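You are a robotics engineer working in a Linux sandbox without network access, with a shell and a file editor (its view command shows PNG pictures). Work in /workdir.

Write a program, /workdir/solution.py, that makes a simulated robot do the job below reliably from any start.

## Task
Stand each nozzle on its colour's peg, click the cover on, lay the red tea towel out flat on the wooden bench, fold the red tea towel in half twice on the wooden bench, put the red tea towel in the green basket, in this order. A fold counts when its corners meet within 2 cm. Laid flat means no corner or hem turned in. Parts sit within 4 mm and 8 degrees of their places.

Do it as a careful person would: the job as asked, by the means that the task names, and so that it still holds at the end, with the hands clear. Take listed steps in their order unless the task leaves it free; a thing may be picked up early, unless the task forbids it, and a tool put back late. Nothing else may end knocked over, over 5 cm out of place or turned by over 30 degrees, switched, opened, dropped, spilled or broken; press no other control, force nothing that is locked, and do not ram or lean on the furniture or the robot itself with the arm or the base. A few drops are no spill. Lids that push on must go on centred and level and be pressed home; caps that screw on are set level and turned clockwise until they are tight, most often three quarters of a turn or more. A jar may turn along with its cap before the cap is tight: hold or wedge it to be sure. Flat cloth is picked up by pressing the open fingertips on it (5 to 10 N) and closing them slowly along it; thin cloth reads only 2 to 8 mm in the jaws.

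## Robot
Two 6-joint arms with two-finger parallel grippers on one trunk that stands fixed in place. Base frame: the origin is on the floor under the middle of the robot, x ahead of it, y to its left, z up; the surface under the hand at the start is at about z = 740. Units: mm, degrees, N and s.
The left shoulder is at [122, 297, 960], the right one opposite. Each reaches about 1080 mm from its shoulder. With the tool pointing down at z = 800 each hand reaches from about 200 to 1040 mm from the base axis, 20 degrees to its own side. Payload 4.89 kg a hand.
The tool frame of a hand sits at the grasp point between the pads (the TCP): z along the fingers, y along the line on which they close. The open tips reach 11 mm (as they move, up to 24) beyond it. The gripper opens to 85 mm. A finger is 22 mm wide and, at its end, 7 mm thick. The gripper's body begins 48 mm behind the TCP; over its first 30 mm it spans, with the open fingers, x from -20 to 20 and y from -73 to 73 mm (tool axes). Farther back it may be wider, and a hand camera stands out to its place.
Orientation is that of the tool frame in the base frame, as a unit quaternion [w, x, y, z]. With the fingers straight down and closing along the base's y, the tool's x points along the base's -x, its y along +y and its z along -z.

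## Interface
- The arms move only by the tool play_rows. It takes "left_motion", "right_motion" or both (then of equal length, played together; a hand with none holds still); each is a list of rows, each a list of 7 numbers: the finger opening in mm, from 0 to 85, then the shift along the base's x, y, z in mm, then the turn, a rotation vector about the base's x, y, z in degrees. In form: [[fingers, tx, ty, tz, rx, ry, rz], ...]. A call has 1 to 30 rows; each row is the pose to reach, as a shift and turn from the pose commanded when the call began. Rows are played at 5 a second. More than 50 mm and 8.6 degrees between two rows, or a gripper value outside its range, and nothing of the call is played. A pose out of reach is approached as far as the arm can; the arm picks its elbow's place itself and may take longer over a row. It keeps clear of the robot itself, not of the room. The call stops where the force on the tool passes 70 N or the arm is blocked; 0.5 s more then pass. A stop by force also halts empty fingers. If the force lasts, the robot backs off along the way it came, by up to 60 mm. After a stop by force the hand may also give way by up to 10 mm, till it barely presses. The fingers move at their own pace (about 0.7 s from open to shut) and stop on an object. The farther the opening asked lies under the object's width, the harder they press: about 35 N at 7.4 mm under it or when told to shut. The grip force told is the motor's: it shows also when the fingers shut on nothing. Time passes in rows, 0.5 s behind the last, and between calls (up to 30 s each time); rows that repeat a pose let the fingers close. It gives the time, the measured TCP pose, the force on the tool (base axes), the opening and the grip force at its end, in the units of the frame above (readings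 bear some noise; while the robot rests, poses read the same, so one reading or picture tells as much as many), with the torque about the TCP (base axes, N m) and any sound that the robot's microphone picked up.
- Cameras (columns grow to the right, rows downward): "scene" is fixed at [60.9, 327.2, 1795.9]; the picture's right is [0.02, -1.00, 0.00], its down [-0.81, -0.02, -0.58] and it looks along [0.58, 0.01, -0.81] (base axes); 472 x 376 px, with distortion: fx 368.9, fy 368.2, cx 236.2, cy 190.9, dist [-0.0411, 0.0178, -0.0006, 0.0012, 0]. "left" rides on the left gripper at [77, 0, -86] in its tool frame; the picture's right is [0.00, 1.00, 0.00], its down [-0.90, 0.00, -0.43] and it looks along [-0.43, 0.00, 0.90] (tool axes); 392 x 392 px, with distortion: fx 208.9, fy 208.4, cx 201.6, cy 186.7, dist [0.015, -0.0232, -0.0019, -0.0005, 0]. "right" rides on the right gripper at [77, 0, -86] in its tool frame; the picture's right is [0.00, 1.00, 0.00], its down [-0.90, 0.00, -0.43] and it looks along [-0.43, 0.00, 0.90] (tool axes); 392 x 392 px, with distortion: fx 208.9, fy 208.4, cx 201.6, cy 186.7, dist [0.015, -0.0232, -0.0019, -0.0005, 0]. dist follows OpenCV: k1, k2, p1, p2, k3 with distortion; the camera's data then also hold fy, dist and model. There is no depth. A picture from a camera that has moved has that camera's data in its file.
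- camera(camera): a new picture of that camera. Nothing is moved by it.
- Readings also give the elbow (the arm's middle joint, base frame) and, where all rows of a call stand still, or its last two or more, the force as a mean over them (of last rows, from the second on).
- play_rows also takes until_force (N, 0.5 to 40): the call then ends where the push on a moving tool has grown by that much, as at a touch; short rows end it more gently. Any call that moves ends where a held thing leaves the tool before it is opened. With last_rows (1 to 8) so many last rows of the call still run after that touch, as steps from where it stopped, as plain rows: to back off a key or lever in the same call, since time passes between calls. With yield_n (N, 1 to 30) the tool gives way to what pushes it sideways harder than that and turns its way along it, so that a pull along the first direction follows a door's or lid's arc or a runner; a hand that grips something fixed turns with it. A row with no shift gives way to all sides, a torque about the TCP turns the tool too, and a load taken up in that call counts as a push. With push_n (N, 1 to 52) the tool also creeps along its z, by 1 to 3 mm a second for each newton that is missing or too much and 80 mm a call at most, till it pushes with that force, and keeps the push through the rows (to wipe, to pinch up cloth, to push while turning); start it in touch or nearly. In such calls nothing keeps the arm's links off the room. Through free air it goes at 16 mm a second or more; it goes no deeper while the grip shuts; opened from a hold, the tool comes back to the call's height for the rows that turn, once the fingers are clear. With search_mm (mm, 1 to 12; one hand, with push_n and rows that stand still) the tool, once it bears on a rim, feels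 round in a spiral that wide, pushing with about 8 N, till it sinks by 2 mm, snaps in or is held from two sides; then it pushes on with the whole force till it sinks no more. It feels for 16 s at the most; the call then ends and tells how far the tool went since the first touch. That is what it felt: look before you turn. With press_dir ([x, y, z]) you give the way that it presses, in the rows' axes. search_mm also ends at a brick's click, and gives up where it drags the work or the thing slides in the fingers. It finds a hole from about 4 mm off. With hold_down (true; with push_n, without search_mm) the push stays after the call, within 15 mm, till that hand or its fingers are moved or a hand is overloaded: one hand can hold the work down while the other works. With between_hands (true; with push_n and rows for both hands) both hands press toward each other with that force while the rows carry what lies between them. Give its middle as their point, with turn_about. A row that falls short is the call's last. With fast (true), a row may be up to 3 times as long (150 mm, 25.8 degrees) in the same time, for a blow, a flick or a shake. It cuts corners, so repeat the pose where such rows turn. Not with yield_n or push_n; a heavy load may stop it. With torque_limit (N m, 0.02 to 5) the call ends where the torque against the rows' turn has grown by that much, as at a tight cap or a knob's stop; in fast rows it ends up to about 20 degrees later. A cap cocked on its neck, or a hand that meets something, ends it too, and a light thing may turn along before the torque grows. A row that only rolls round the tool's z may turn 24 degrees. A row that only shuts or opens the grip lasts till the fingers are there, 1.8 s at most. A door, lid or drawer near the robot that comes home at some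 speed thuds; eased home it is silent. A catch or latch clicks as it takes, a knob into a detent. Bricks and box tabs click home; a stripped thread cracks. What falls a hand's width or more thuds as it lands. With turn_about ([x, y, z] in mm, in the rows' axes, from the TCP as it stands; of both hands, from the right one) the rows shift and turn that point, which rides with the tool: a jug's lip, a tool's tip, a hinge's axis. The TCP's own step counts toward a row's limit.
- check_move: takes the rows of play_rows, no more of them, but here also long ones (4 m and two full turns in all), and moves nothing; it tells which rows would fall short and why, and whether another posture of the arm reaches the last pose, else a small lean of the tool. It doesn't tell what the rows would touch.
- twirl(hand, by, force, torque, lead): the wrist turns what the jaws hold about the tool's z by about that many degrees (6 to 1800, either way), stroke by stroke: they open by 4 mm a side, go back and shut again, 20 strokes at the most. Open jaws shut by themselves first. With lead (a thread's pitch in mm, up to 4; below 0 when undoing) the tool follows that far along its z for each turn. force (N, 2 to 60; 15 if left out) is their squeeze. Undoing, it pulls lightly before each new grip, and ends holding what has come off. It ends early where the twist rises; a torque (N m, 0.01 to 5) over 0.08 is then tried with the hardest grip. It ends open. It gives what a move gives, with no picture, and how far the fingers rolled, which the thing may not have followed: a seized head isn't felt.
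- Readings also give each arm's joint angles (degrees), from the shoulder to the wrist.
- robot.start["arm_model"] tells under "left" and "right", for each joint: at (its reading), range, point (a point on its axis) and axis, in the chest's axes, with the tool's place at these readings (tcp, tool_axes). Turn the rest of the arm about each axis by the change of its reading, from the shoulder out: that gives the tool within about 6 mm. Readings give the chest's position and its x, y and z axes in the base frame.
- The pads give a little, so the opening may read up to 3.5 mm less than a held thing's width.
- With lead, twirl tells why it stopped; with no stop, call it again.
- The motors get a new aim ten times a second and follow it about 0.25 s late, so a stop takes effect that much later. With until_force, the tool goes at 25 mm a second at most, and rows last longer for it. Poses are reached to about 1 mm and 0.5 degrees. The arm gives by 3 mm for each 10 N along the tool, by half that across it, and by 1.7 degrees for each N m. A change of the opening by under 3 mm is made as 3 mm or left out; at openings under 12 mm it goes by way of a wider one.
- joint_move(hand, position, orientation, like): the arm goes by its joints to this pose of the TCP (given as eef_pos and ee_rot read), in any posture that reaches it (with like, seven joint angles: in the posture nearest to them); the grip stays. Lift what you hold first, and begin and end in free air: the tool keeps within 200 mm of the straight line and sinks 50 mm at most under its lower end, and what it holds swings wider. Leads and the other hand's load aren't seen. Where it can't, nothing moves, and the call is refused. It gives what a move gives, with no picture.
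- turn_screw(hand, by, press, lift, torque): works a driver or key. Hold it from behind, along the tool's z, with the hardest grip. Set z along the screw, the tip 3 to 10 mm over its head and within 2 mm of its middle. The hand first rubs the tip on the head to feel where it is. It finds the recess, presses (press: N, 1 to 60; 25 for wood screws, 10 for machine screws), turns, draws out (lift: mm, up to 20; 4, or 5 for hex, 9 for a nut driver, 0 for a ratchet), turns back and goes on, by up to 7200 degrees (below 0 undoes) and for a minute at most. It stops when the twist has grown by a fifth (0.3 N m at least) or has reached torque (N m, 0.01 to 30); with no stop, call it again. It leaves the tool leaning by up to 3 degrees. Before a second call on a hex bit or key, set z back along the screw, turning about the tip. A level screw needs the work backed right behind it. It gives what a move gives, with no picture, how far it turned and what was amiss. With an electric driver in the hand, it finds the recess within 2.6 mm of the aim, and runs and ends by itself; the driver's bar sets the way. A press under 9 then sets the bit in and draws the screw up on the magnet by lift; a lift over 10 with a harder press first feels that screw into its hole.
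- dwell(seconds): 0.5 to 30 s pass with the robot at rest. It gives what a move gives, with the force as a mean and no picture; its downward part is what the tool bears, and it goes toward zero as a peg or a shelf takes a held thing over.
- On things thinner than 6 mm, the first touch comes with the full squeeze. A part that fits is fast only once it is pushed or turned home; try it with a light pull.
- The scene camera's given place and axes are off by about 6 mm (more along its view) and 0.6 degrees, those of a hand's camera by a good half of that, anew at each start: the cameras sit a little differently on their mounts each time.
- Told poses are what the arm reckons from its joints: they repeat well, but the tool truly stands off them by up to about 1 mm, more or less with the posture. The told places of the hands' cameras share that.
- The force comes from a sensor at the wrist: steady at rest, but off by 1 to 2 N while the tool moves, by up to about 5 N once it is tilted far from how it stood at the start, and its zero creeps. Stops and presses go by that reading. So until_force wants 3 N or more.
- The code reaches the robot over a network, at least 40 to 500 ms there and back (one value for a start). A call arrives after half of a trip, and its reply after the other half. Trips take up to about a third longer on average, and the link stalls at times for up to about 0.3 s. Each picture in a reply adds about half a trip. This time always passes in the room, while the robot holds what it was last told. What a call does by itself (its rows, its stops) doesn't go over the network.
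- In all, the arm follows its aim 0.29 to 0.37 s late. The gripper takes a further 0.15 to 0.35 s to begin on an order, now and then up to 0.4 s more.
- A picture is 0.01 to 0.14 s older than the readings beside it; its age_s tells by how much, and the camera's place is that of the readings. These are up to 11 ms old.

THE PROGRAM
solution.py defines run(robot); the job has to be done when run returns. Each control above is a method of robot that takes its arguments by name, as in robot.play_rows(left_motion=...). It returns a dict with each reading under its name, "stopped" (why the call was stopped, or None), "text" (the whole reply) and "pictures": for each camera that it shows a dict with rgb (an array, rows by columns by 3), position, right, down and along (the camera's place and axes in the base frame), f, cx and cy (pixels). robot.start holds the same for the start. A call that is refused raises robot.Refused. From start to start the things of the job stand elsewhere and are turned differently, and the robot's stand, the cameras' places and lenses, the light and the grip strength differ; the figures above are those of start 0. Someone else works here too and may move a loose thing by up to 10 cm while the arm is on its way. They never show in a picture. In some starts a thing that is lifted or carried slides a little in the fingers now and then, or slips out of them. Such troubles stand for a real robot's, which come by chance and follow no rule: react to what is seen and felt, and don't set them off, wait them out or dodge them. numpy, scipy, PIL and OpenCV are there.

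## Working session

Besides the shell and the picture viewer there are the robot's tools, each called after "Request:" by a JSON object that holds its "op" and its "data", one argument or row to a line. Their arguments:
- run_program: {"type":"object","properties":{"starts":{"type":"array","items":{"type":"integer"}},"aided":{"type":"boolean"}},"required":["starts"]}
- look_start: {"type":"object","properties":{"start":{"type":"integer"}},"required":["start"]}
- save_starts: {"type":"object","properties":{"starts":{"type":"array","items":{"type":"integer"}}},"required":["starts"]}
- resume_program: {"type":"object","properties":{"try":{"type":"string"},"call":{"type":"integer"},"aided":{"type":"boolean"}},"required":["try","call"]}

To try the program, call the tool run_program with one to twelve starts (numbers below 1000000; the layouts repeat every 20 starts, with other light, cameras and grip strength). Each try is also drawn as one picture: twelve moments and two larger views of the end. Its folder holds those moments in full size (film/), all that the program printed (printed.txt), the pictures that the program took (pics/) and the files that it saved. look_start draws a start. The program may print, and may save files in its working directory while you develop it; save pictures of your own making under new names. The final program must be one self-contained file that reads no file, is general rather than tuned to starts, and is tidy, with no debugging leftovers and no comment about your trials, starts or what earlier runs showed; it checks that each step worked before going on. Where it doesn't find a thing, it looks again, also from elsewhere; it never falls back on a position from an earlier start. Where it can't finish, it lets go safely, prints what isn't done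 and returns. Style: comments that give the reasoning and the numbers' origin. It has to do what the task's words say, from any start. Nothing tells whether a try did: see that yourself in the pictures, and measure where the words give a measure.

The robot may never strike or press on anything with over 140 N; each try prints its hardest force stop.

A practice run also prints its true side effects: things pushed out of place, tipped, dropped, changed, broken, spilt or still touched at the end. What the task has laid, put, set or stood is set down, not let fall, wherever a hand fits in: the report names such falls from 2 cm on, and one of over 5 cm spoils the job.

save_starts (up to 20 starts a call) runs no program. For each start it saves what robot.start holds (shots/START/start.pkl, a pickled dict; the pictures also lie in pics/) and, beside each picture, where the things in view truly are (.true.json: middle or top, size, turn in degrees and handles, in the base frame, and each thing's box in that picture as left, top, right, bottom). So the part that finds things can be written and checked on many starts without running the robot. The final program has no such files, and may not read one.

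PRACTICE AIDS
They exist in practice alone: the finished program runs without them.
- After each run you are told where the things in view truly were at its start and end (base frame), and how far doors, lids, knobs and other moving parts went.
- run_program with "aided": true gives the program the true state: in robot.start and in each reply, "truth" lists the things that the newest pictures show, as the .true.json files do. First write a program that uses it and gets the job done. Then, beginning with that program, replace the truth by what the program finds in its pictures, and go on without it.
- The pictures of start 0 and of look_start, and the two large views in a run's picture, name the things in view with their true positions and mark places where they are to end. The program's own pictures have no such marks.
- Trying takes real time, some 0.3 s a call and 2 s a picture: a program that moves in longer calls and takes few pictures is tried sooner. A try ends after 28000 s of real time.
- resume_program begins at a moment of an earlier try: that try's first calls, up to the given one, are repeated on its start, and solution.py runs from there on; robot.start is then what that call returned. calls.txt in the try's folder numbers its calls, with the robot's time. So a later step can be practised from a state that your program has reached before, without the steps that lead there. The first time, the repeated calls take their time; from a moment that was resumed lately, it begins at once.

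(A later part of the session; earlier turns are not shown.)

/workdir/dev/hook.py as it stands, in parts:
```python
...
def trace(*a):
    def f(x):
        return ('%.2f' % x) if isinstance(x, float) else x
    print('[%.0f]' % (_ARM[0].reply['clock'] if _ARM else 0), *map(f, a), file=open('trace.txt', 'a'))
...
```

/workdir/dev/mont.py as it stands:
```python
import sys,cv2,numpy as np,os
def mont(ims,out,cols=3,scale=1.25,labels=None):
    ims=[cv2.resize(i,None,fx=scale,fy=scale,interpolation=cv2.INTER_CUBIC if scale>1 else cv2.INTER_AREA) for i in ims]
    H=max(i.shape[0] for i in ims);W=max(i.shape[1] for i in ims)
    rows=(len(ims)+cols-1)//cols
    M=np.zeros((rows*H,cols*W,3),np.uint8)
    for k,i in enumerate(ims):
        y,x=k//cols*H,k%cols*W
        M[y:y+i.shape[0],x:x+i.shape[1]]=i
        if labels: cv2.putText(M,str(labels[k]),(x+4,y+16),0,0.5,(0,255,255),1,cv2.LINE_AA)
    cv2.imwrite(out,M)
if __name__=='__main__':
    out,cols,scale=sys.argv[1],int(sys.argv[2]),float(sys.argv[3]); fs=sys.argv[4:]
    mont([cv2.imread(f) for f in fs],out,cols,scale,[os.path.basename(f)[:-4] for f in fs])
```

View /workdir/tmp/a.png

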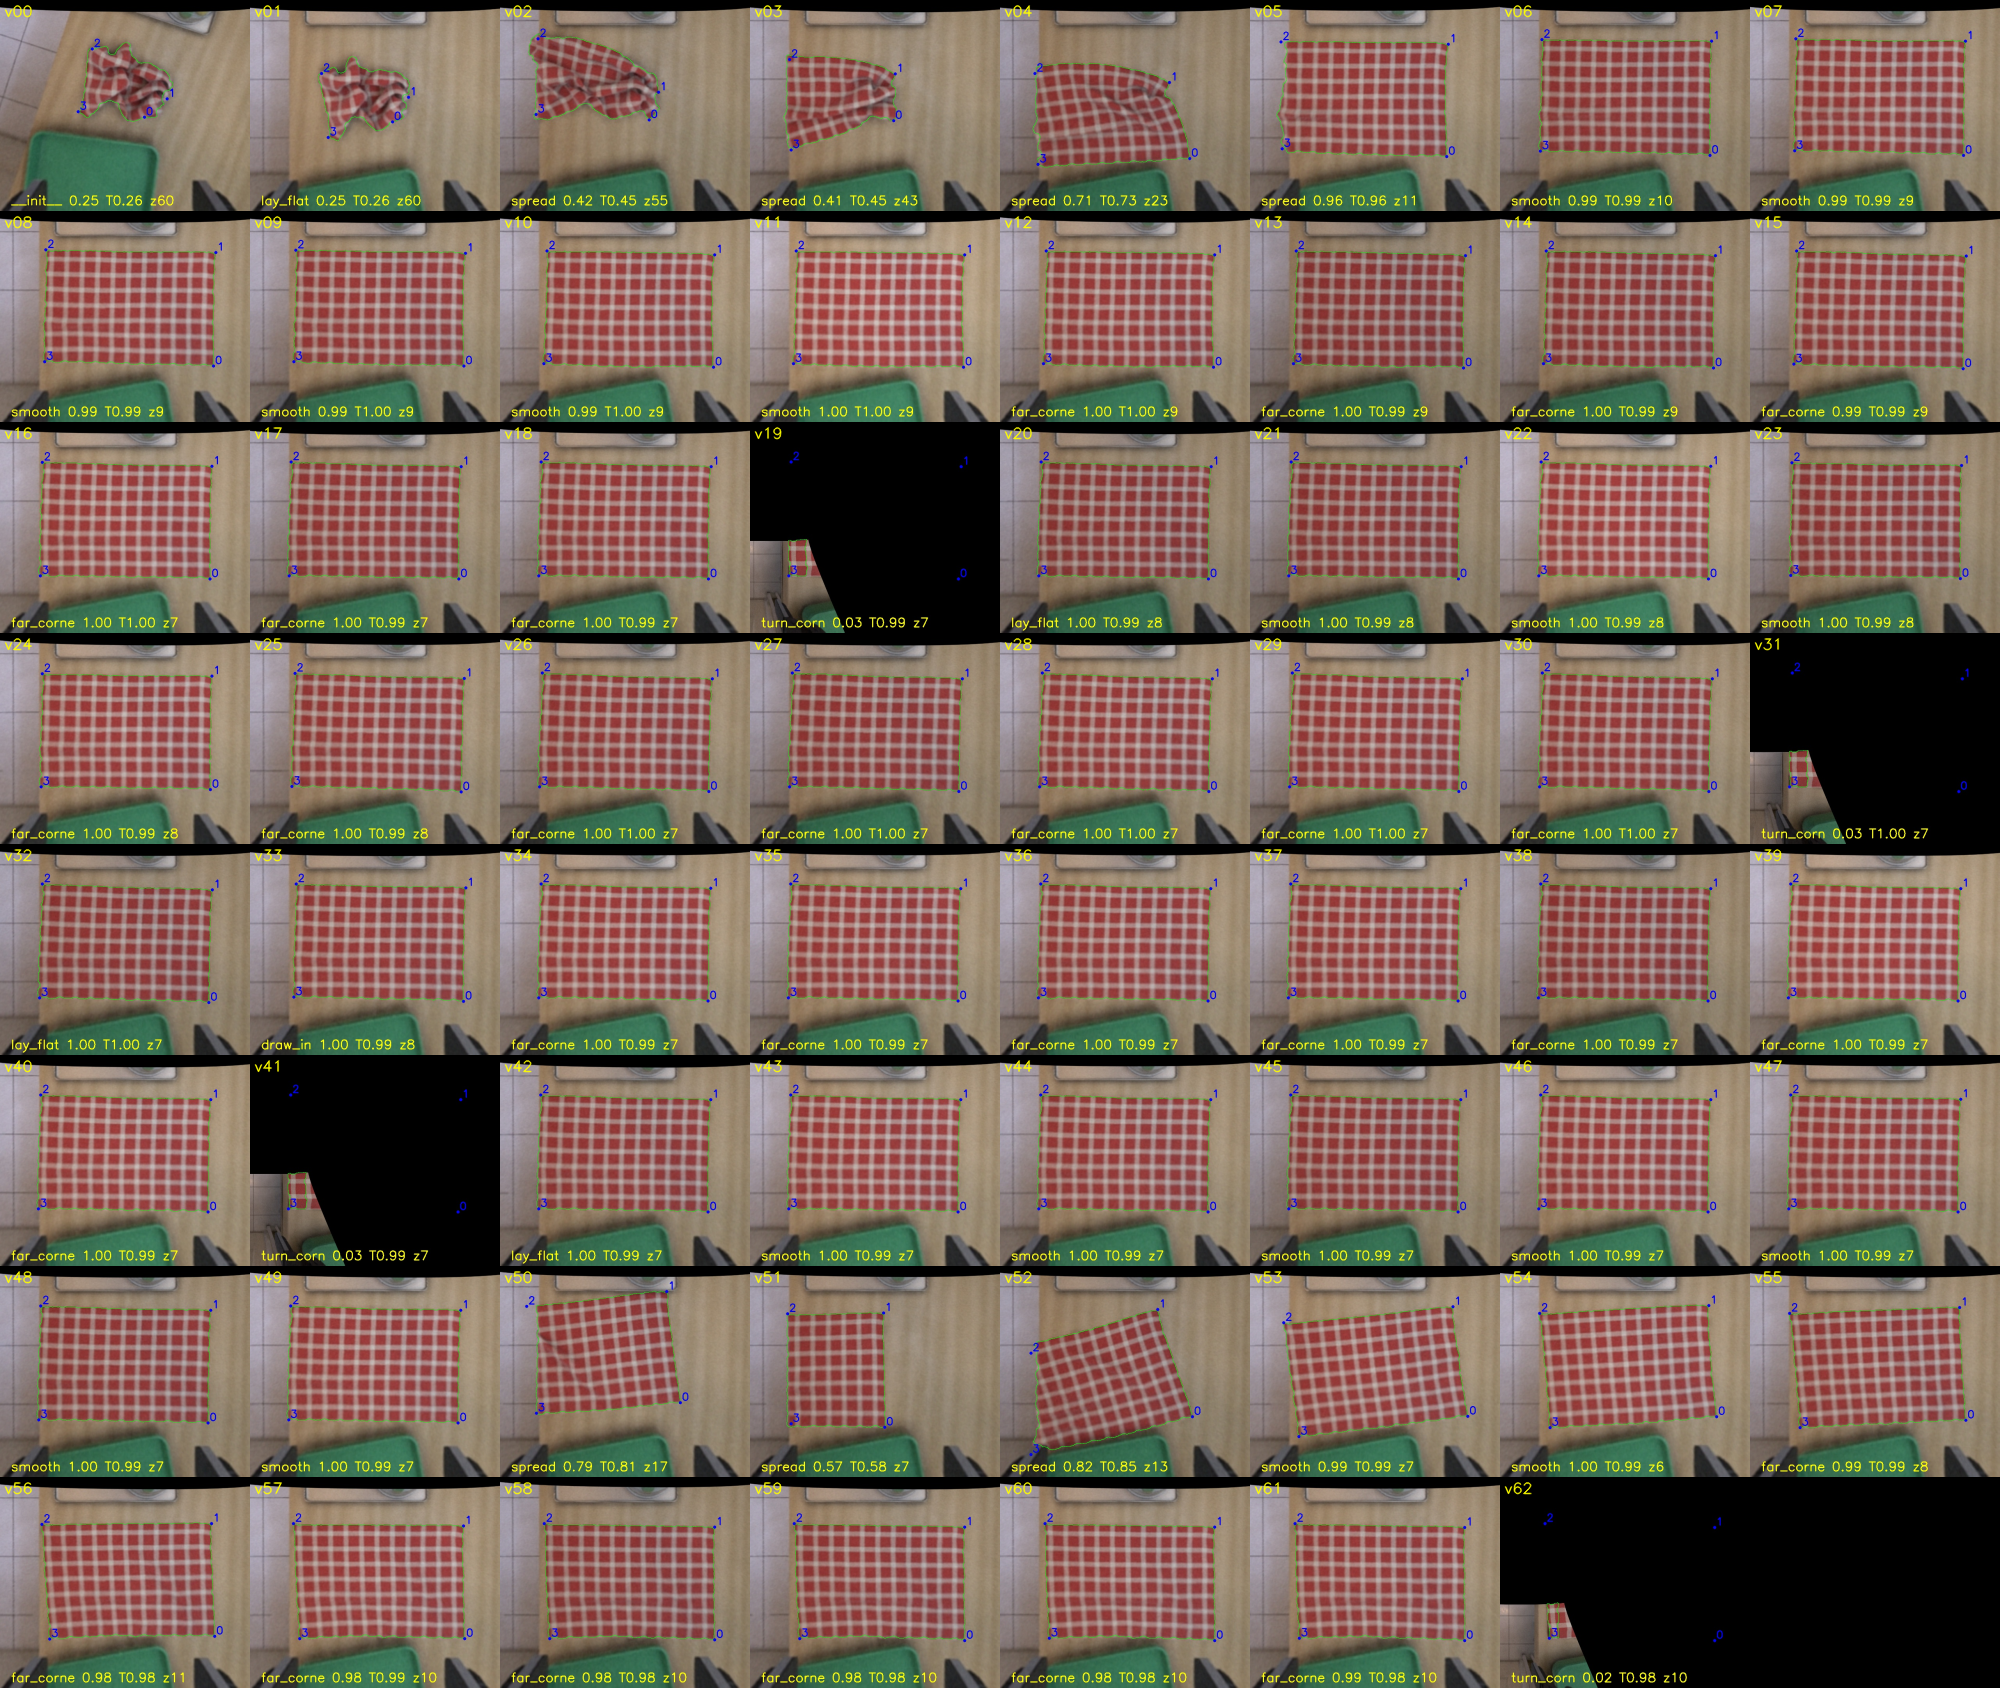

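```bash
cd /workdir && grep -E "front|slide|hem|far |flat\?" runs/106_start82/trace.txt | sed -n '8,62p' | cut -c1-150; echo; grep -E "front|slide|hem|far " runs/106_start79/trace.txt | sed -n '7,24p' | cut -c1-150
```

```text
[298] flat? 98.93 6.00 8.81
[303] slide [ 95.5 229.6] [107.  227.5] 1.60 0.00 None [-0.9  0.3  2.4] [ 0.1  0.1 -6.8]
[306] flat? 98.86 5.80 8.86
[311] slide [ 95. 230.] [107.  227.5] 1.48 0.00 None [-0.3  0.5  0.7] [ 0.3 -0.4 -6.9]
[315] flat? 99.45 6.95 7.83
[320] slide [ 96.  229.1] [107.  227.5] 1.47 0.00 None [ 0.4 -0.8  4.4] [-0.1 -0.6 -7.5]
[323] flat? 99.11 6.00 7.79
[329] slide [-1.2 61.9] [ 0. 51.] 2.47 0.00 None [0.8 0.5 1.8] [ 0.1 -0.6 -6.7]
[334] flat? 99.59 6.60 6.80
[334] front [-146.3   14.2  143.2   13. ]
[340] slide [  4.9 400.6] [ 12.3 406.6] -1.76 0.00 None [-0.5 -0.2  0.9] [-0.3 -0.6 -6.8]
[344] front [-146.5   14.2  143.    12. ]
[350] slide [  4.7 400.1] [ 11.3 406.1] -1.56 0.00 None [-0.1  0.5  0.7] [-0.3 -1.2 -6.4]
[355] front [-146.7   17.4  142.7   13. ]
[361] slide [  6.  402.1] [ 10.7 408.1] -1.12 0.00 None [-0.3  0.9  0.9] [-0.5  0.6 -6.3]
[366] front [-146.8   17.4  142.7   13. ]
[372] slide [  6.4 402.1] [ 11.2 408.1] -1.12 0.00 None [-0.3  0.7  1.5] [-0.5 -0.1 -7. ]
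[377] front [-146.8   18.5  143.1   12.1]
[383] slide [-0.9 60.3] [-0.9 29.2] 0.00 0.00 None [ 1.2 -0.4  4.5] [ 0.3 -0.3 -6.9]
[388] front [-146.5    9.3  143.5    4. ]
[394] slide [-0.7 51.7] [-0.7 28.6] 0.00 0.00 None [ 0.4 -0.6  2.8] [-0.2 -0.3 -6.6]
[399] front [-146.3    5.3  143.    -0.1]
[405] slide [-0.8 47.6] [-0.8 28.7] 0.00 0.00 None [0.3 0.2 1.1] [ 0.6  0.3 -6.3]
[414] far [142.   1.] [141.7  -0. ]
[427] hem 133.00 0.00 [-5.   1.2 -1.9]
[439] flat? 100.05 3.86 4.92
[445] slide [  7.2 390. ] [  0. 404.] 1.26 0.00 None [0.1 1.  1.6] [ 0.2 -0.3 -6.2]
[450] flat? 99.99 4.59 4.97
[456] slide [  6.3 389.6] [  0. 404.] 1.06 0.00 None [-0.4  0.7  2. ] [-0.6 -0.1 -7.3]
[460] flat? 99.92 4.21 5.88
[466] slide [  6.8 389.6] [  0. 404.] 1.09 0.00 None [0.  1.8 3.2] [-0.4 -0.3 -7.6]
[471] flat? 99.70 4.84 4.85
[471] front [-144.7    7.2  142.8    5. ]
[478] slide [  4.8 393.1] [ 11.4 399.1] -1.55 0.00 None [-1.1  0.6  1.6] [ 0.4 -0.1 -7.4]
[482] front [-144.5    8.2  142.9    4.9]
[488] slide [  5.1 393.5] [ 10.8 399.6] -1.34 0.00 None [-3.   1.5  7.9] [-0.1  0.3 -7.7]
[493] front [-145.4   15.3  142.2    7.1]
[499] slide [-0.3 56.2] [-0.3 30.1] 0.00 0.00 None [0.8 0.7 0.6] [-0.2  0.6 -6.8]
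[504] front [-146.3    9.4  142.4    1. ]
[510] slide [-0.6 50.1] [-0.6 30.2] 0.00 0.00 None [ 0.5 -0.1  0.9] [-0.3 -0.3 -6.4]
[515] front [-146.9    9.5  142.8    1.1]
[521] slide [-0.8 50.3] [-0.8 30.1] 0.00 0.00 None [ 0.7 -0.3  1.7] [ 0.2  0.7 -5.8]
[526] front [-145.8    8.5  142.3    1.1]
[532] slide [-0.6 49.8] [-0.6 29.7] 0.00 0.00 None [0.4 0.3 0.3] [-0.5 -0.1 -5.7]
[537] front [-146.1    9.4  142.1    1.1]
[543] slide [-0.7 50.2] [-0.7 30.1] 0.00 0.00 None [0.2 0.  1.5] [-0.2 -0.3 -5.9]
[551] far [142.   3.] [142.3   1.1]
[564] hem 133.00 0.00 [-4.4  0.  -2.3]
[576] flat? 99.94 4.46 4.84
[582] slide [  9.9 392.1] [  0.  416.4] 1.70 0.00 None [-0.5  2.1  3.6] [-0.2 -0.  -7.4]
[587] front [-146.5   17.4  142.2   12. ]
[594] slide [-1.3 59.7] [-1.3 28.7] 0.00 0.00 None [ 0.9 -0.6  3.1] [ 0.2  0.  -6.8]
[598] front [-146.9    5.4  141.2   -0.9]
[604] slide [-1.8 47.2] [-1.8 29.2] 0.00 0.00 None [ 0.5 -0.3  1.1] [-0.2 -0.1 -6.8]
[609] front [-147.1    5.3  141.2   -1. ]

[368] front [-145.2   10.   143.    19. ]
[375] slide [  0.4 401.5] [ 16.4 407.5] -3.79 19.82 None [-1.6  0.   5.2] [ 0.3  0.1 -5.7]
[381] front [-151.4   23.   138.9   19.2]
[387] slide [ 13.7 407.7] [ 19.  413.8] -1.25 21.31 None [-1.9  0.   4.9] [ 0.2 -0.1 -5.6]
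[393] front [-153.9   29.9  134.8   21.8]
[400] slide [-8.3 70.8] [-8.3 30. ] 0.00 0.00 None [ 0.7 -1.8  6.9] [ 0.6  0.2 -5.6]
[405] front [-153.5   -7.2  133.2   -7.9]
[412] slide [ 10.7 379.2] [ 18.6 385.2] -1.88 13.22 None [-0.2 -0.9  3.2] [ 0.2  0.2 -5.8]
[417] front [-153.3   -8.   133.3   -9.7]
[424] slide [ 12.1 377.7] [ 19.1 383.8] -1.65 12.89 None [-1.4  1.9  5.5] [-0.2 -0.2 -5.7]
[429] front [-153.9   -2.4  131.4   -7.9]
[436] slide [-10.4  39.8] [-10.4  28.7] 0.00 0.00 None [0.1 0.1 3.1] [ 1.  -0.5 -5.2]
[441] front [-154.4   -4.7  132.2  -10.6]
[447] slide [-10.1  37.3] [-10.1  28.9] 0.00 0.00 None [0.8 0.2 3. ] [-0.1 -0.3 -5.4]
[456] far [132. -13.] [132.4 -15.7]
[471] hem 123.00 1.50 [-1.7  4.8  5.1]
[471] REL far [[37, 420, 0], [-248, 426, 0], [-280, -4, 3], [15, -10, 3]]
[551] slide [125. 200.] [127. 392.] 0.00 30.70 None [-1.   2.1  4.9] [ 0.3 -0.4 -5.1]
```

```bash
cd /workdir && cat > dev/dr2.py <<'E'
import sys,glob,re,ast,numpy as np
def corners(l): return np.array(ast.literal_eval(re.search(r'\[\[.*?\]\]',l).group(0)),float)
def vecs(l): return [np.array(m.split(),float) for m in re.findall(r'\[([^\]]*)\]',l)[1:]]
R=[]
for r in sys.argv[1:]:
  for d in sorted(glob.glob(f'runs/{r}_start*'),key=lambda d:int(d.split('start')[-1])):
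    T=[];k=0
    for l in open(d+'/trace.txt'):
        if 'turn_corn' in l and '[[' in l.split('seen')[0]: T.append(np.c_[corners(l),ast.literal_eval(re.search(r'\]\] (\[.*?\])',l).group(1))])
        if 'REL far' in l: far=corners(l)[3]
        if '] hover' in l: hov=vecs(l)[0]
        if '] chase' in l: R.append((T[-1][2,0]-T[-3][2,0],d[5:].replace('_start','/')+'.%d'%k,T[-3:],far,hov)); k+=1
f=lambda v:'('+','.join('%4.0f'%x for x in v)+')'
X=[]
for t,n,T,far,hov in sorted(R,key=lambda x:x[0]):
    A=T[0]; rot=(A[0,0]+A[1,0]-A[2,0]-A[3,0])/2
    print(n.ljust(9),'c2',f(A[2]),'c3',f(A[3,1:]),'rot %3.0f'%rot,'far',f(far[:2]),'drag',f((T[1]-A)[2,:2]),f((T[2]-T[1])[2,:2]),'hand',f((T[1][3]-A[2])[:2]),f((T[2][3]-T[1][3])[:2]),'c1',f((T[1]-A)[1,:2]),'c0',f((T[1]-A)[0,:2]))
    X.append([(T[1]-A)[2,0],A[2,1],A[2,2],A[3,1],rot,far[0],far[1],*(T[1][3]-A[2])[:2],A[2,0]])
X=np.array(X); print(dict(zip('c2b c2z c3b rot fara farb handa handb c2a'.split(),np.corrcoef(X.T)[0,1:].round(2))))
E
python3 dev/dr2.py 103 104 106; grep -n "35[0-9]\.. s\|36[0-2]\.. s" runs/106_start82/calls.txt
```

```text
106/79.0  c2 (-156,  -8,   4) c3 ( -13,   1) rot  26 far (  15, -10) drag ( -47,  -6) ( -36,   4) hand (  -6,   8) ( -51,  -4) c1 (  17, -18) c0 ( -17,-128)
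104/75.1  c2 (-149,  -5,   9) c3 ( -13,   1) rot  26 far (  13, -11) drag ( -34,  -9) ( -15,  -5) hand (  -9,   8) ( -35, -11) c1 (  18, -15) c0 ( -22,-126)
106/87.1  c2 (-145, -11,   2) c3 ( -16,  -2) rot  22 far (  13, -13) drag ( -23,  -4) ( -26,  -2) hand (  -8,  11) ( -27,  -9) c1 (  17,  -9) c0 ( -13,-124)
106/87.2  c2 (-151, -10,   3) c3 ( -16,  -8) rot  24 far (  15, -16) drag ( -23,  -4) ( -25,  -3) hand (  -7,  11) ( -26,  -8) c1 (  15,  -8) c0 ( -15,-123)
106/87.3  c2 (-147,  -9,   4) c3 ( -14,  -2) rot  24 far (  13, -13) drag ( -23,  -4) ( -25,  -1) hand (  -6,  11) ( -27,  -8) c1 (  16,  -8) c0 ( -12,-122)
106/87.4  c2 (-152,  -8,   4) c3 ( -16,  -7) rot  24 far (  14, -15) drag ( -23,  -5) ( -24,  -3) hand (  -6,   9) ( -27, -10) c1 (  15,  -9) c0 ( -15,-123)
104/75.0  c2 (-148,  -4,   8) c3 ( -13,  -4) rot  28 far (  12, -12) drag ( -33, -11) ( -13,  -4) hand (  -9,   8) ( -33, -11) c1 (  16, -16) c0 ( -22,-125)
104/75.2  c2 (-152,  -4,   8) c3 ( -14,  -2) rot  29 far (  13, -13) drag ( -28, -11) ( -18,  -4) hand (  -8,   9) ( -30, -12) c1 (  18, -15) c0 ( -22,-124)
106/87.0  c2 (-151,  -8,   0) c3 ( -17, -10) rot  24 far (  13, -17) drag ( -26,  -2) ( -20,  -3) hand (  -5,   9) ( -28,  -5) c1 (  21,  -7) c0 ( -13,-131)
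106/78.3  c2 (-151,  -9,   5) c3 ( -14,  -1) rot  20 far (  13, -12) drag ( -21,  -4) ( -21,   0) hand (  -3,   9) ( -25,  -3) c1 (  18,  -6) c0 ( -15,-118)
106/78.2  c2 (-151,  -9,   7) c3 ( -17,  -8) rot  22 far (  12, -16) drag ( -21,  -3) ( -20,  -1) hand (  -4,  10) ( -22,  -6) c1 (  20,  -7) c0 ( -14,-123)
106/68.0  c2 (-147,  -8,   2) c3 ( -14, -10) rot  21 far (  11, -12) drag ( -23,  -6) ( -17,  -6) hand (  -2,  12) ( -26,  -9) c1 (  18, -12) c0 ( -18,-112)
106/78.4  c2 (-152,  -9,   6) c3 ( -14,  -2) rot  23 far (  14, -12) drag ( -20,  -3) ( -20,  -1) hand (  -3,  12) ( -24,  -5) c1 (  17,  -6) c0 ( -16,-116)
106/78.1  c2 (-151,  -8,   8) c3 ( -16,  -4) rot  22 far (  12, -14) drag ( -19,  -2) ( -17,  -4) hand (  -2,  10) ( -22,  -2) c1 (  17,  -5) c0 ( -15,-116)
106/88.0  c2 (-145,  -9,   2) c3 ( -14,   0) rot  10 far (  13, -11) drag ( -25,  -2) ( -11,  -1) hand (  -8,   9) ( -27,  -7) c1 (  22,  -7) c0 (  -3,-124)
104/72.0  c2 (-123,  -4,   2) c3 ( -15,  -1) rot  32 far (  13, -13) drag ( -23,  -3) ( -12,   0) hand (  -6,   7) ( -21,  -3) c1 (  22,  -5) c0 ( -14,-131)
106/83.0  c2 (-153,  -8,   6) c3 ( -13,  -3) rot  26 far (  12, -10) drag ( -30,  -5) (  -5,   0) hand (  -7,   9) ( -31,  -7) c1 (  23, -13) c0 ( -10,-135)
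106/84.0  c2 (-153,  -8,   5) c3 ( -15,  -4) rot  24 far (  13, -13) drag ( -27,   0) (  -6,   0) hand (  -6,  11) ( -27,  -3) c1 (  25,  -7) c0 (  -9,-135)
106/88.1  c2 (-149,  -7,   4) c3 ( -12,   1) rot  25 far (  14,  -9) drag ( -17,  -1) ( -15,  -1) hand (  -9,   8) ( -15,  -2) c1 (  15,  -4) c0 ( -15,-125)
106/78.0  c2 (-124,  -7,   7) c3 (  -7,   1) rot  16 far (  13,  -4) drag ( -16,  -3) ( -14,  -4) hand (  -2,  13) ( -17,  -4) c1 (  12,  -2) c0 ( -18,-105)
104/67.0  c2 (-153,  -8,   6) c3 ( -13,  -7) rot  22 far (  12, -14) drag ( -19,  -1) (  -8,   0) hand (  -5,  11) ( -20,  -2) c1 (  25,  -5) c0 ( -10,-130)
104/75.3  c2 (-150,  -7,   7) c3 ( -14,  -2) rot  26 far (  14, -12) drag ( -20,  -5) (  -7,   0) hand (  -7,  10) ( -19,  -5) c1 (  18,  -8) c0 ( -24,-130)
106/86.0  c2 (-140,  -8,   2) c3 ( -14,  -4) rot   8 far (  12, -12) drag ( -22,  -3) (  -4,   0) hand (  -7,   8) ( -24,  -7) c1 (  24,  -6) c0 (  -2,-125)
104/77.0  c2 (-151,  -2,   1) c3 ( -16,  -9) rot  28 far (  14, -18) drag ( -20,  -2) (  -4,   1) hand (  -7,   5) ( -22,  -3) c1 (  22,  -6) c0 ( -13,-137)
104/76.0  c2 (-153,  -6,   3) c3 ( -15,  -8) rot  22 far (  13, -14) drag ( -20,  -2) (  -2,   0) hand (  -7,  11) ( -22,  -4) c1 (  25,  -5) c0 (  -7,-131)
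106/85.0  c2 (-152,  -5,   8) c3 ( -14,  -3) rot  26 far (  11, -12) drag ( -18,  -3) (  -4,   0) hand (  -5,   7) ( -17,  -2) c1 (  20,  -5) c0 ( -11,-135)
104/70.0  c2 (-120,  -6,   7) c3 ( -16,  -6) rot  28 far (  14, -15) drag ( -20,  -5) (  -1,  -1) hand ( -10,   7) ( -19,  -4) c1 (  24,  -9) c0 ( -10,-138)
104/69.0  c2 (-141,  -5,   1) c3 ( -15,  -9) rot  26 far (  12, -16) drag ( -17,  -4) (  -3,   1) hand (  -5,   9) ( -19,  -4) c1 (  35, -10) c0 (  -1,-143)
104/73.0  c2 (-152,  -1,   8) c3 ( -15,  -6) rot  30 far (  13, -15) drag ( -19,  -3) (  -1,   0) hand (  -9,   7) ( -17,  -2) c1 (  25,  -6) c0 ( -12,-137)
106/81.0  c2 (-141,  -6,   7) c3 ( -15,  -8) rot  21 far (  14, -15) drag ( -17,  -3) (  -2,   0) hand ( -10,   6) ( -16,  -1) c1 (  21,  -6) c0 ( -11,-135)
106/88.2  c2 (-149,  -7,   6) c3 ( -13,   0) rot  28 far (  14, -10) drag ( -15,   0) (  -3,   0) hand (  -9,   9) ( -14,  -2) c1 (  12,  -3) c0 ( -19,-122)
106/68.1  c2 (-139,  -8,   2) c3 ( -15,  -7) rot  27 far (  12, -14) drag ( -16,  -3) (  -1,   0) hand (  -6,  10) ( -17,  -5) c1 (  24,  -6) c0 ( -11,-133)
104/71.0  c2 (-149,  -2,   1) c3 ( -15,   0) rot  19 far (  12, -12) drag ( -15,  -2) (  -1,   1) hand ( -11,   5) ( -12,  -2) c1 (  24,  -6) c0 (  -6,-128)
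104/72.1  c2 (-153,  -5,   7) c3 ( -17,  -7) rot  29 far (  13, -16) drag ( -14,  -2) (  -2,   0) hand (  -6,   7) ( -12,   0) c1 (  18,  -3) c0 ( -17,-127)
104/74.0  c2 (-151,  -5,   6) c3 ( -15,  -2) rot  29 far (  13, -12) drag ( -15,  -1) (  -1,  -1) hand (  -8,   7) ( -13,   0) c1 (  22,  -6) c0 (  -9,-133)
106/80.0  c2 (-147, -11,   0) c3 ( -15, -10) rot  16 far (  12, -16) drag ( -10,  -1) (   0,   0) hand (  -9,  12) ( -10,  -1) c1 (  19,  -5) c0 ( -11,-128)
{'c2b': np.float64(0.05), 'c2z': np.float64(-0.13), 'c3b': np.float64(-0.12), 'rot': np.float64(-0.13), 'fara': np.float64(-0.22), 'farb': np.float64(-0.2), 'handa': np.float64(-0.01), 'handb': np.float64(0.03), 'c2a': np.float64(0.22)}
195:195 350.4 s play_rows
196:196 351.2 s play_rows
197:197 355.1 s play_rows
198:198 355.2 s camera
199:199 359.2 s play_rows
200:200 361.1 s play_rows
201:201 362.1 s play_rows
```

```bash
cd /workdir && ls dev/t*.py; python3 dev/mont.py tmp/a.png 8 0.39 $(ls runs/106_start79/v*.jpg | tail -30 | head -16); grep -E "flat\?|pull" runs/106_start79/trace.txt | tail -32 | head -12 | cut -c1-120
```

```text
dev/t1.py
dev/t2.py
dev/t3.py
dev/t4.py
dev/t5.py
dev/tab.py
dev/tab2.py
dev/tab3.py
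dev/tab4.py
dev/tc.py
dev/tv.py
[279] pull [-46. 105.] [np.float64(-127.0), np.float64(-25.0)] True 2.40
[301] pull [26. 29.] [np.float64(127.0), np.float64(-65.0)] True 2.00
[321] flat? 74.03 77.76 125.24
[334] flat? 91.98 24.91 29.73
[344] flat? 97.62 15.29 11.21
[356] flat? 98.59 10.73 7.31
[368] flat? 98.55 7.63 4.86
[518] pull [-132.   30.] [np.float64(-127.0), np.float64(-25.0)] True 2.00
[535] pull [49. 29.] [np.float64(127.0), np.float64(-65.0)] True 2.00
[555] flat? 75.09 80.87 108.64
[569] flat? 89.64 34.95 36.25
[578] flat? 90.75 31.45 33.38
```

View /workdir/tmp/a.png

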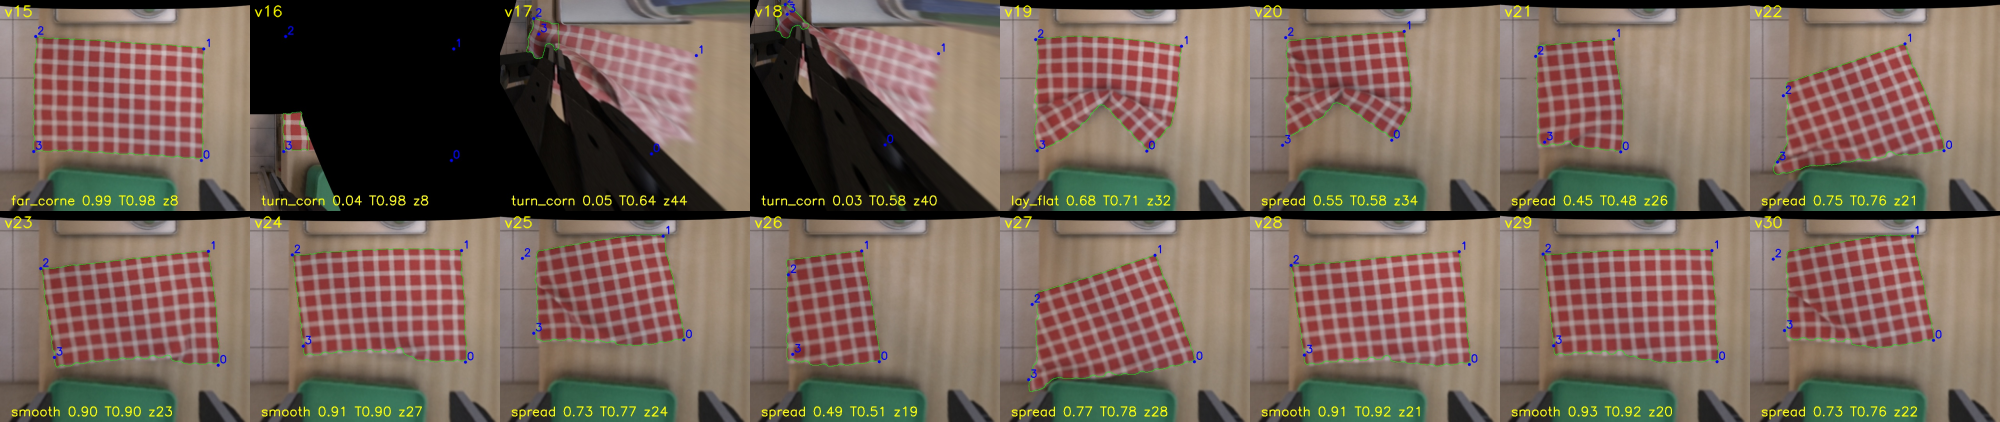

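```bash
cd /workdir && wc -l src/*.py && cat src/p0_head.py
```

```text
  239 src/p0_head.py
  452 src/p1_case.py
  214 src/p2_see.py
  304 src/p3_towel.py
  213 src/p4_fold.py
  134 src/p5_basket.py
   46 src/p6_run.py
 1602 total
"""Stand six nozzles on their pegs, click the cover on, spread a tea towel, fold it twice, put it in its basket.

Units are mm, degrees and N in the robot's base frame.  The left hand does all the work, as the right one does not
reach the free part of the bench.  Every place comes from the left hand's camera; the constants below are sizes of
the robot and of the parts.
"""
import itertools

import cv2
import numpy as np
from scipy import ndimage
from scipy.optimize import least_squares
from scipy.spatial.transform import Rotation

BENCH = 740.0            # height of the work top, from the robot's description
SHOULDER = 960.0         # height of the shoulders
CAMERA_AHEAD = 77.0      # the hand camera stands this far out along the tool's x
UP = np.array([0.0, 0.0, 1.0])


class Failed(Exception):
    """A step of the job could not be done."""


# ---------------------------------------------------------------------------------------------------- geometry

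def unit(vector):
    vector = np.asarray(vector, float)
    return vector / max(np.linalg.norm(vector), 1e-9)


def distance(p, q):
    return np.linalg.norm(np.asarray(p, float) - q, axis=-1)


def heading(vector):
    return float(np.degrees(np.arctan2(vector[1], vector[0])))


def direction(degrees):
    return np.stack([np.cos(np.radians(degrees)), np.sin(np.radians(degrees))], axis=-1)


def left_of(vector):
    return np.array([-vector[1], vector[0]])


def wrap(degrees, period=360.0):
    return (degrees + period / 2) % period - period / 2


def at(xy, z):
    """Points of the plane lifted to the height z."""
    xy = np.asarray(xy, float)
    return np.concatenate([xy, np.full(xy.shape[:-1] + (1,), float(z))], axis=-1)


def circle(xy, z, radius, count=36):
    return at(np.asarray(xy) + radius * direction(np.arange(count) * 360 / count), z)


def turned(axis, degrees):
    return Rotation.from_rotvec(unit(axis) * degrees, degrees=True).as_matrix()


def downward(yaw, lean=0.0):
    """Fingers down, closing across the heading `yaw`, with the camera behind; `lean` tips them along it."""
    return turned(UP, yaw) @ turned([0, 1, 0], -lean) @ np.diag([-1.0, 1.0, -1.0])


def sideways(yaw, pitch, skew=0.0, roll=0.0):
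    """A hand whose jaws lie in the plane of a cloth that runs away along `yaw` and `pitch` degrees downward.

    `skew` turns the fingers to the left within that plane.  The camera is on the right, or with a roll of -180
    on the left.
    """
    across = at(direction(yaw + 90), 0)
    return turned(across, pitch) @ turned(UP, skew) @ turned(across, -90) @ downward(yaw + 90) @ turned(UP, roll)


def tip_reach(gap):
    """How far the fingertips lie beyond the TCP: they swing on 57 mm links, from 11 mm open to 24 mm shut."""
    return np.sqrt(57.0 ** 2 - (gap / 2 - 6) ** 2) - 33.0


# --------------------------------------------------------------------------------------------------------- arm

class Arm:
    """One arm, moved by absolute poses."""

    def __init__(self, robot, hand):
        self.robot, self.hand = robot, hand
        self.axis = np.array(robot.start["arm_model"][hand]["point"][0][:2])
        self.mount = np.zeros(6)      # shift and turn of the camera off its told place, in its own axes
        self.asked_gap = 85.0
        self._read(robot.start)

    def _read(self, reply):
        self.reply = reply
        self.position = np.array(reply[self.hand + "_eef_pos"], float)
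        w, x, y, z = reply[self.hand + "_ee_rot"]
        self.axes = Rotation.from_quat([x, y, z, w]).as_matrix()
        self.force = np.array(reply[self.hand + "_force"], float)
        self.gap = reply[self.hand + "_finger_gap"]
        # Rows count from the commanded pose, which under load lies beyond the measured one by the arm's give:
        # 0.3 mm/N along the tool and half that across.  Readings under 2.5 N may be the sensor's drift.
        self.commanded = self.position.copy()
        if np.linalg.norm(self.force) > 2.5:
            self.commanded -= self.axes @ (self.axes.T @ self.force * [0.15, 0.15, 0.3])

    def _motion(self, poses):
        return {self.hand + "_motion": [[float(gap), *map(float, position - self.commanded),
                                         *map(float, Rotation.from_matrix(axes @ self.axes.T).as_rotvec(degrees=True))]
                                        for gap, position, axes in poses]}

    def can_go(self, *waypoints):
        """Whether the robot finds these poses within its reach and clear of its own body."""
        reply = self.robot.check_move(**self._motion([(self.asked_gap, *pose) for pose in waypoints]))
        return "fall short" not in reply["text"]

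    def play(self, poses, **options):
        """Play (gap, position, axes) rows.  Returns why the call was stopped, or None."""
        for first in range(0, len(poses), 30):
            part = poses[first:first + 30]
            self._read(self.robot.play_rows(**self._motion(part), **options))
            self.asked_gap = part[-1][0]
            if self.reply["stopped"]:
                return self.reply["stopped"]
            # A row that is out of reach ends a call without a word.
            if not options and distance(self.position, part[-1][1]) > 20:
                return "a place was out of reach"
        return None

    def move(self, *waypoints, gap=None, step=45.0, rest=1, **options):
        """Go through (position, axes) waypoints on straight lines; axes of None keep the orientation."""
        gap = self.asked_gap if gap is None else gap
        position, axes, poses = self.commanded, self.axes, []
        for goal, goal_axes in waypoints:
            goal, goal_axes = np.asarray(goal, float), axes if goal_axes is None else goal_axes
            turn = Rotation.from_matrix(goal_axes @ axes.T).as_rotvec(degrees=True)
            # A row may take 50 mm and 8.6 degrees.
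            count = max(1, int(np.ceil(max(distance(goal, position) / step, np.linalg.norm(turn) / 7.5))))
            poses += [(gap, position + (goal - position) * share,
                       Rotation.from_rotvec(turn * share, degrees=True).as_matrix() @ axes)
                      for share in np.arange(1, count + 1) / count]
            position, axes = goal, goal_axes
        return self.play(poses + [(gap, position, axes)] * rest, **options)

    def go(self, *waypoints, **options):
        """Move through free air.  Returns False if what the hand held has slipped out, which ends the move."""
        stopped = self.move(*waypoints, **options)
        if stopped and "left the tool" not in stopped:
            raise Failed(f"the arm was stopped on its way ({stopped})")
        return not stopped

    def travel(self, goal, axes, height, gap=None):
        """Rise to `height`, cross over and come down on the goal."""
        start, goal = self.commanded, np.asarray(goal, float)
        route = [(at(start[:2], height), None)] if start[2] < height - 3 else []
        # The wrist cannot turn through the heading that points back at the arm's base, so a long turn is split.
        before = wrap(heading(self.axes[:, 1]) - 90 - self.outward(start))
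        after = wrap(heading(axes[:, 1]) - 90 - self.outward(goal))
        over = at(goal[:2], max(height, goal[2]))
        if abs(after - before) > 140:
            middle = (at(start[:2], max(height, start[2])) + over) / 2
            route.append((middle, downward(self.outward(middle) + (before + after) / 2)))
        route.append((over, axes))
        if goal[2] < height - 0.5:
            route.append((goal, axes))
        if not self.go(*route, gap=gap):
            self.go(*route[-2:], gap=gap)

    def grip(self, gap):
        """Set the fingers and return the opening they come to."""
        self.play([(gap, self.commanded, self.axes)] * 3)
        return self.gap

    def outward(self, xy):
        """Heading of the arm's plane when the hand is at xy; the wrist stands 133 mm to the side of that plane."""
        offset = np.asarray(xy)[:2] - self.axis
        return heading(offset) + np.degrees(np.arcsin(min(133 / np.linalg.norm(offset), 1)))

    def reaches(self, position, axes):
        """Whether the pose can be reached with the elbow still a little bent; the lengths are the arm model's."""
        wrist = position - 242 * axes[:, 2] - at(self.axis, SHOULDER)
        ahead = at(direction(self.outward(wrist[:2] + self.axis)), 0)
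        forearm_end = wrist - 100 * unit(np.cross(axes[:, 2], np.cross(UP, ahead)))
        return np.hypot(forearm_end @ ahead, forearm_end[2]) < 810

    def easy_yaw(self, xy, yaw):
        """Of the two headings that close the fingers on the same line, the one nearer the wrist's middle."""
        return self.outward(xy) + wrap(yaw - self.outward(xy), 180)

    def look(self):
        return View(self.robot.camera(camera=self.hand)["pictures"][self.hand], self.mount)

    def look_down_on(self, xy, z, yaw=None, gap=None, height=860.0):
        """Take a picture with the camera straight above xy and the TCP at the height z."""
        yaw = self.outward(xy) if yaw is None else yaw
        self.travel(at(xy + CAMERA_AHEAD * direction(yaw), z), downward(yaw), min(height, z), gap)
        return self.look()


# ------------------------------------------------------------------------------------------------------ camera

class View:
    """A picture of a hand camera, with the camera's place corrected by `mount`."""

    def __init__(self, picture, mount):
        self.picture, self.rgb = picture, picture["rgb"]
        told = np.array([picture["right"], picture["down"], picture["along"]], float)
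        self.axes = Rotation.from_rotvec(mount[3:], degrees=True).as_matrix() @ told
        self.position = np.array(picture["position"], float) + mount[:3] @ told
        self.lens = np.array([[picture["f"], 0, picture["cx"]], [0, picture["fy"], picture["cy"]], [0, 0, 1]])
        self.distortion = np.array(picture["dist"], float)

    def pixels(self, points):
        local = (np.asarray(points, float) - self.position) @ self.axes.T
        depth = np.maximum(local[..., 2], 1.0)
        x, y = local[..., 0] / depth, local[..., 1] / depth
        k1, k2, p1, p2, k3 = self.distortion
        r2 = np.minimum(x * x + y * y, 2.2)    # beyond the picture's corners the polynomial would fold back
        radial = 1 + r2 * (k1 + r2 * (k2 + r2 * k3))
        u = x * radial + 2 * p1 * x * y + p2 * (r2 + 2 * x * x)
        v = y * radial + 2 * p2 * x * y + p1 * (r2 + 2 * y * y)
        return np.stack([u, v], axis=-1) * self.lens.diagonal()[:2] + self.lens[:2, 2]

    def on_plane(self, pixel, z):
        x, y = cv2.undistortPoints(np.array([[pixel]], float), self.lens, self.distortion).ravel()
        ray = np.array([x, y, 1.0]) @ self.axes
        return (self.position + ray * (z - self.position[2]) / min(ray[2], -0.05))[:2]

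    def sample(self, image, points):
        """Values of an image of this view at a grid of points in the room."""
        where = self.pixels(points).astype(np.float32)
        return cv2.remap(image, where[..., 0], where[..., 1], cv2.INTER_LINEAR)

    def hsv(self):
        return cv2.cvtColor(cv2.GaussianBlur(self.rgb.astype(np.float32) / 255, (0, 0), 0.8), cv2.COLOR_RGB2HSV)
```

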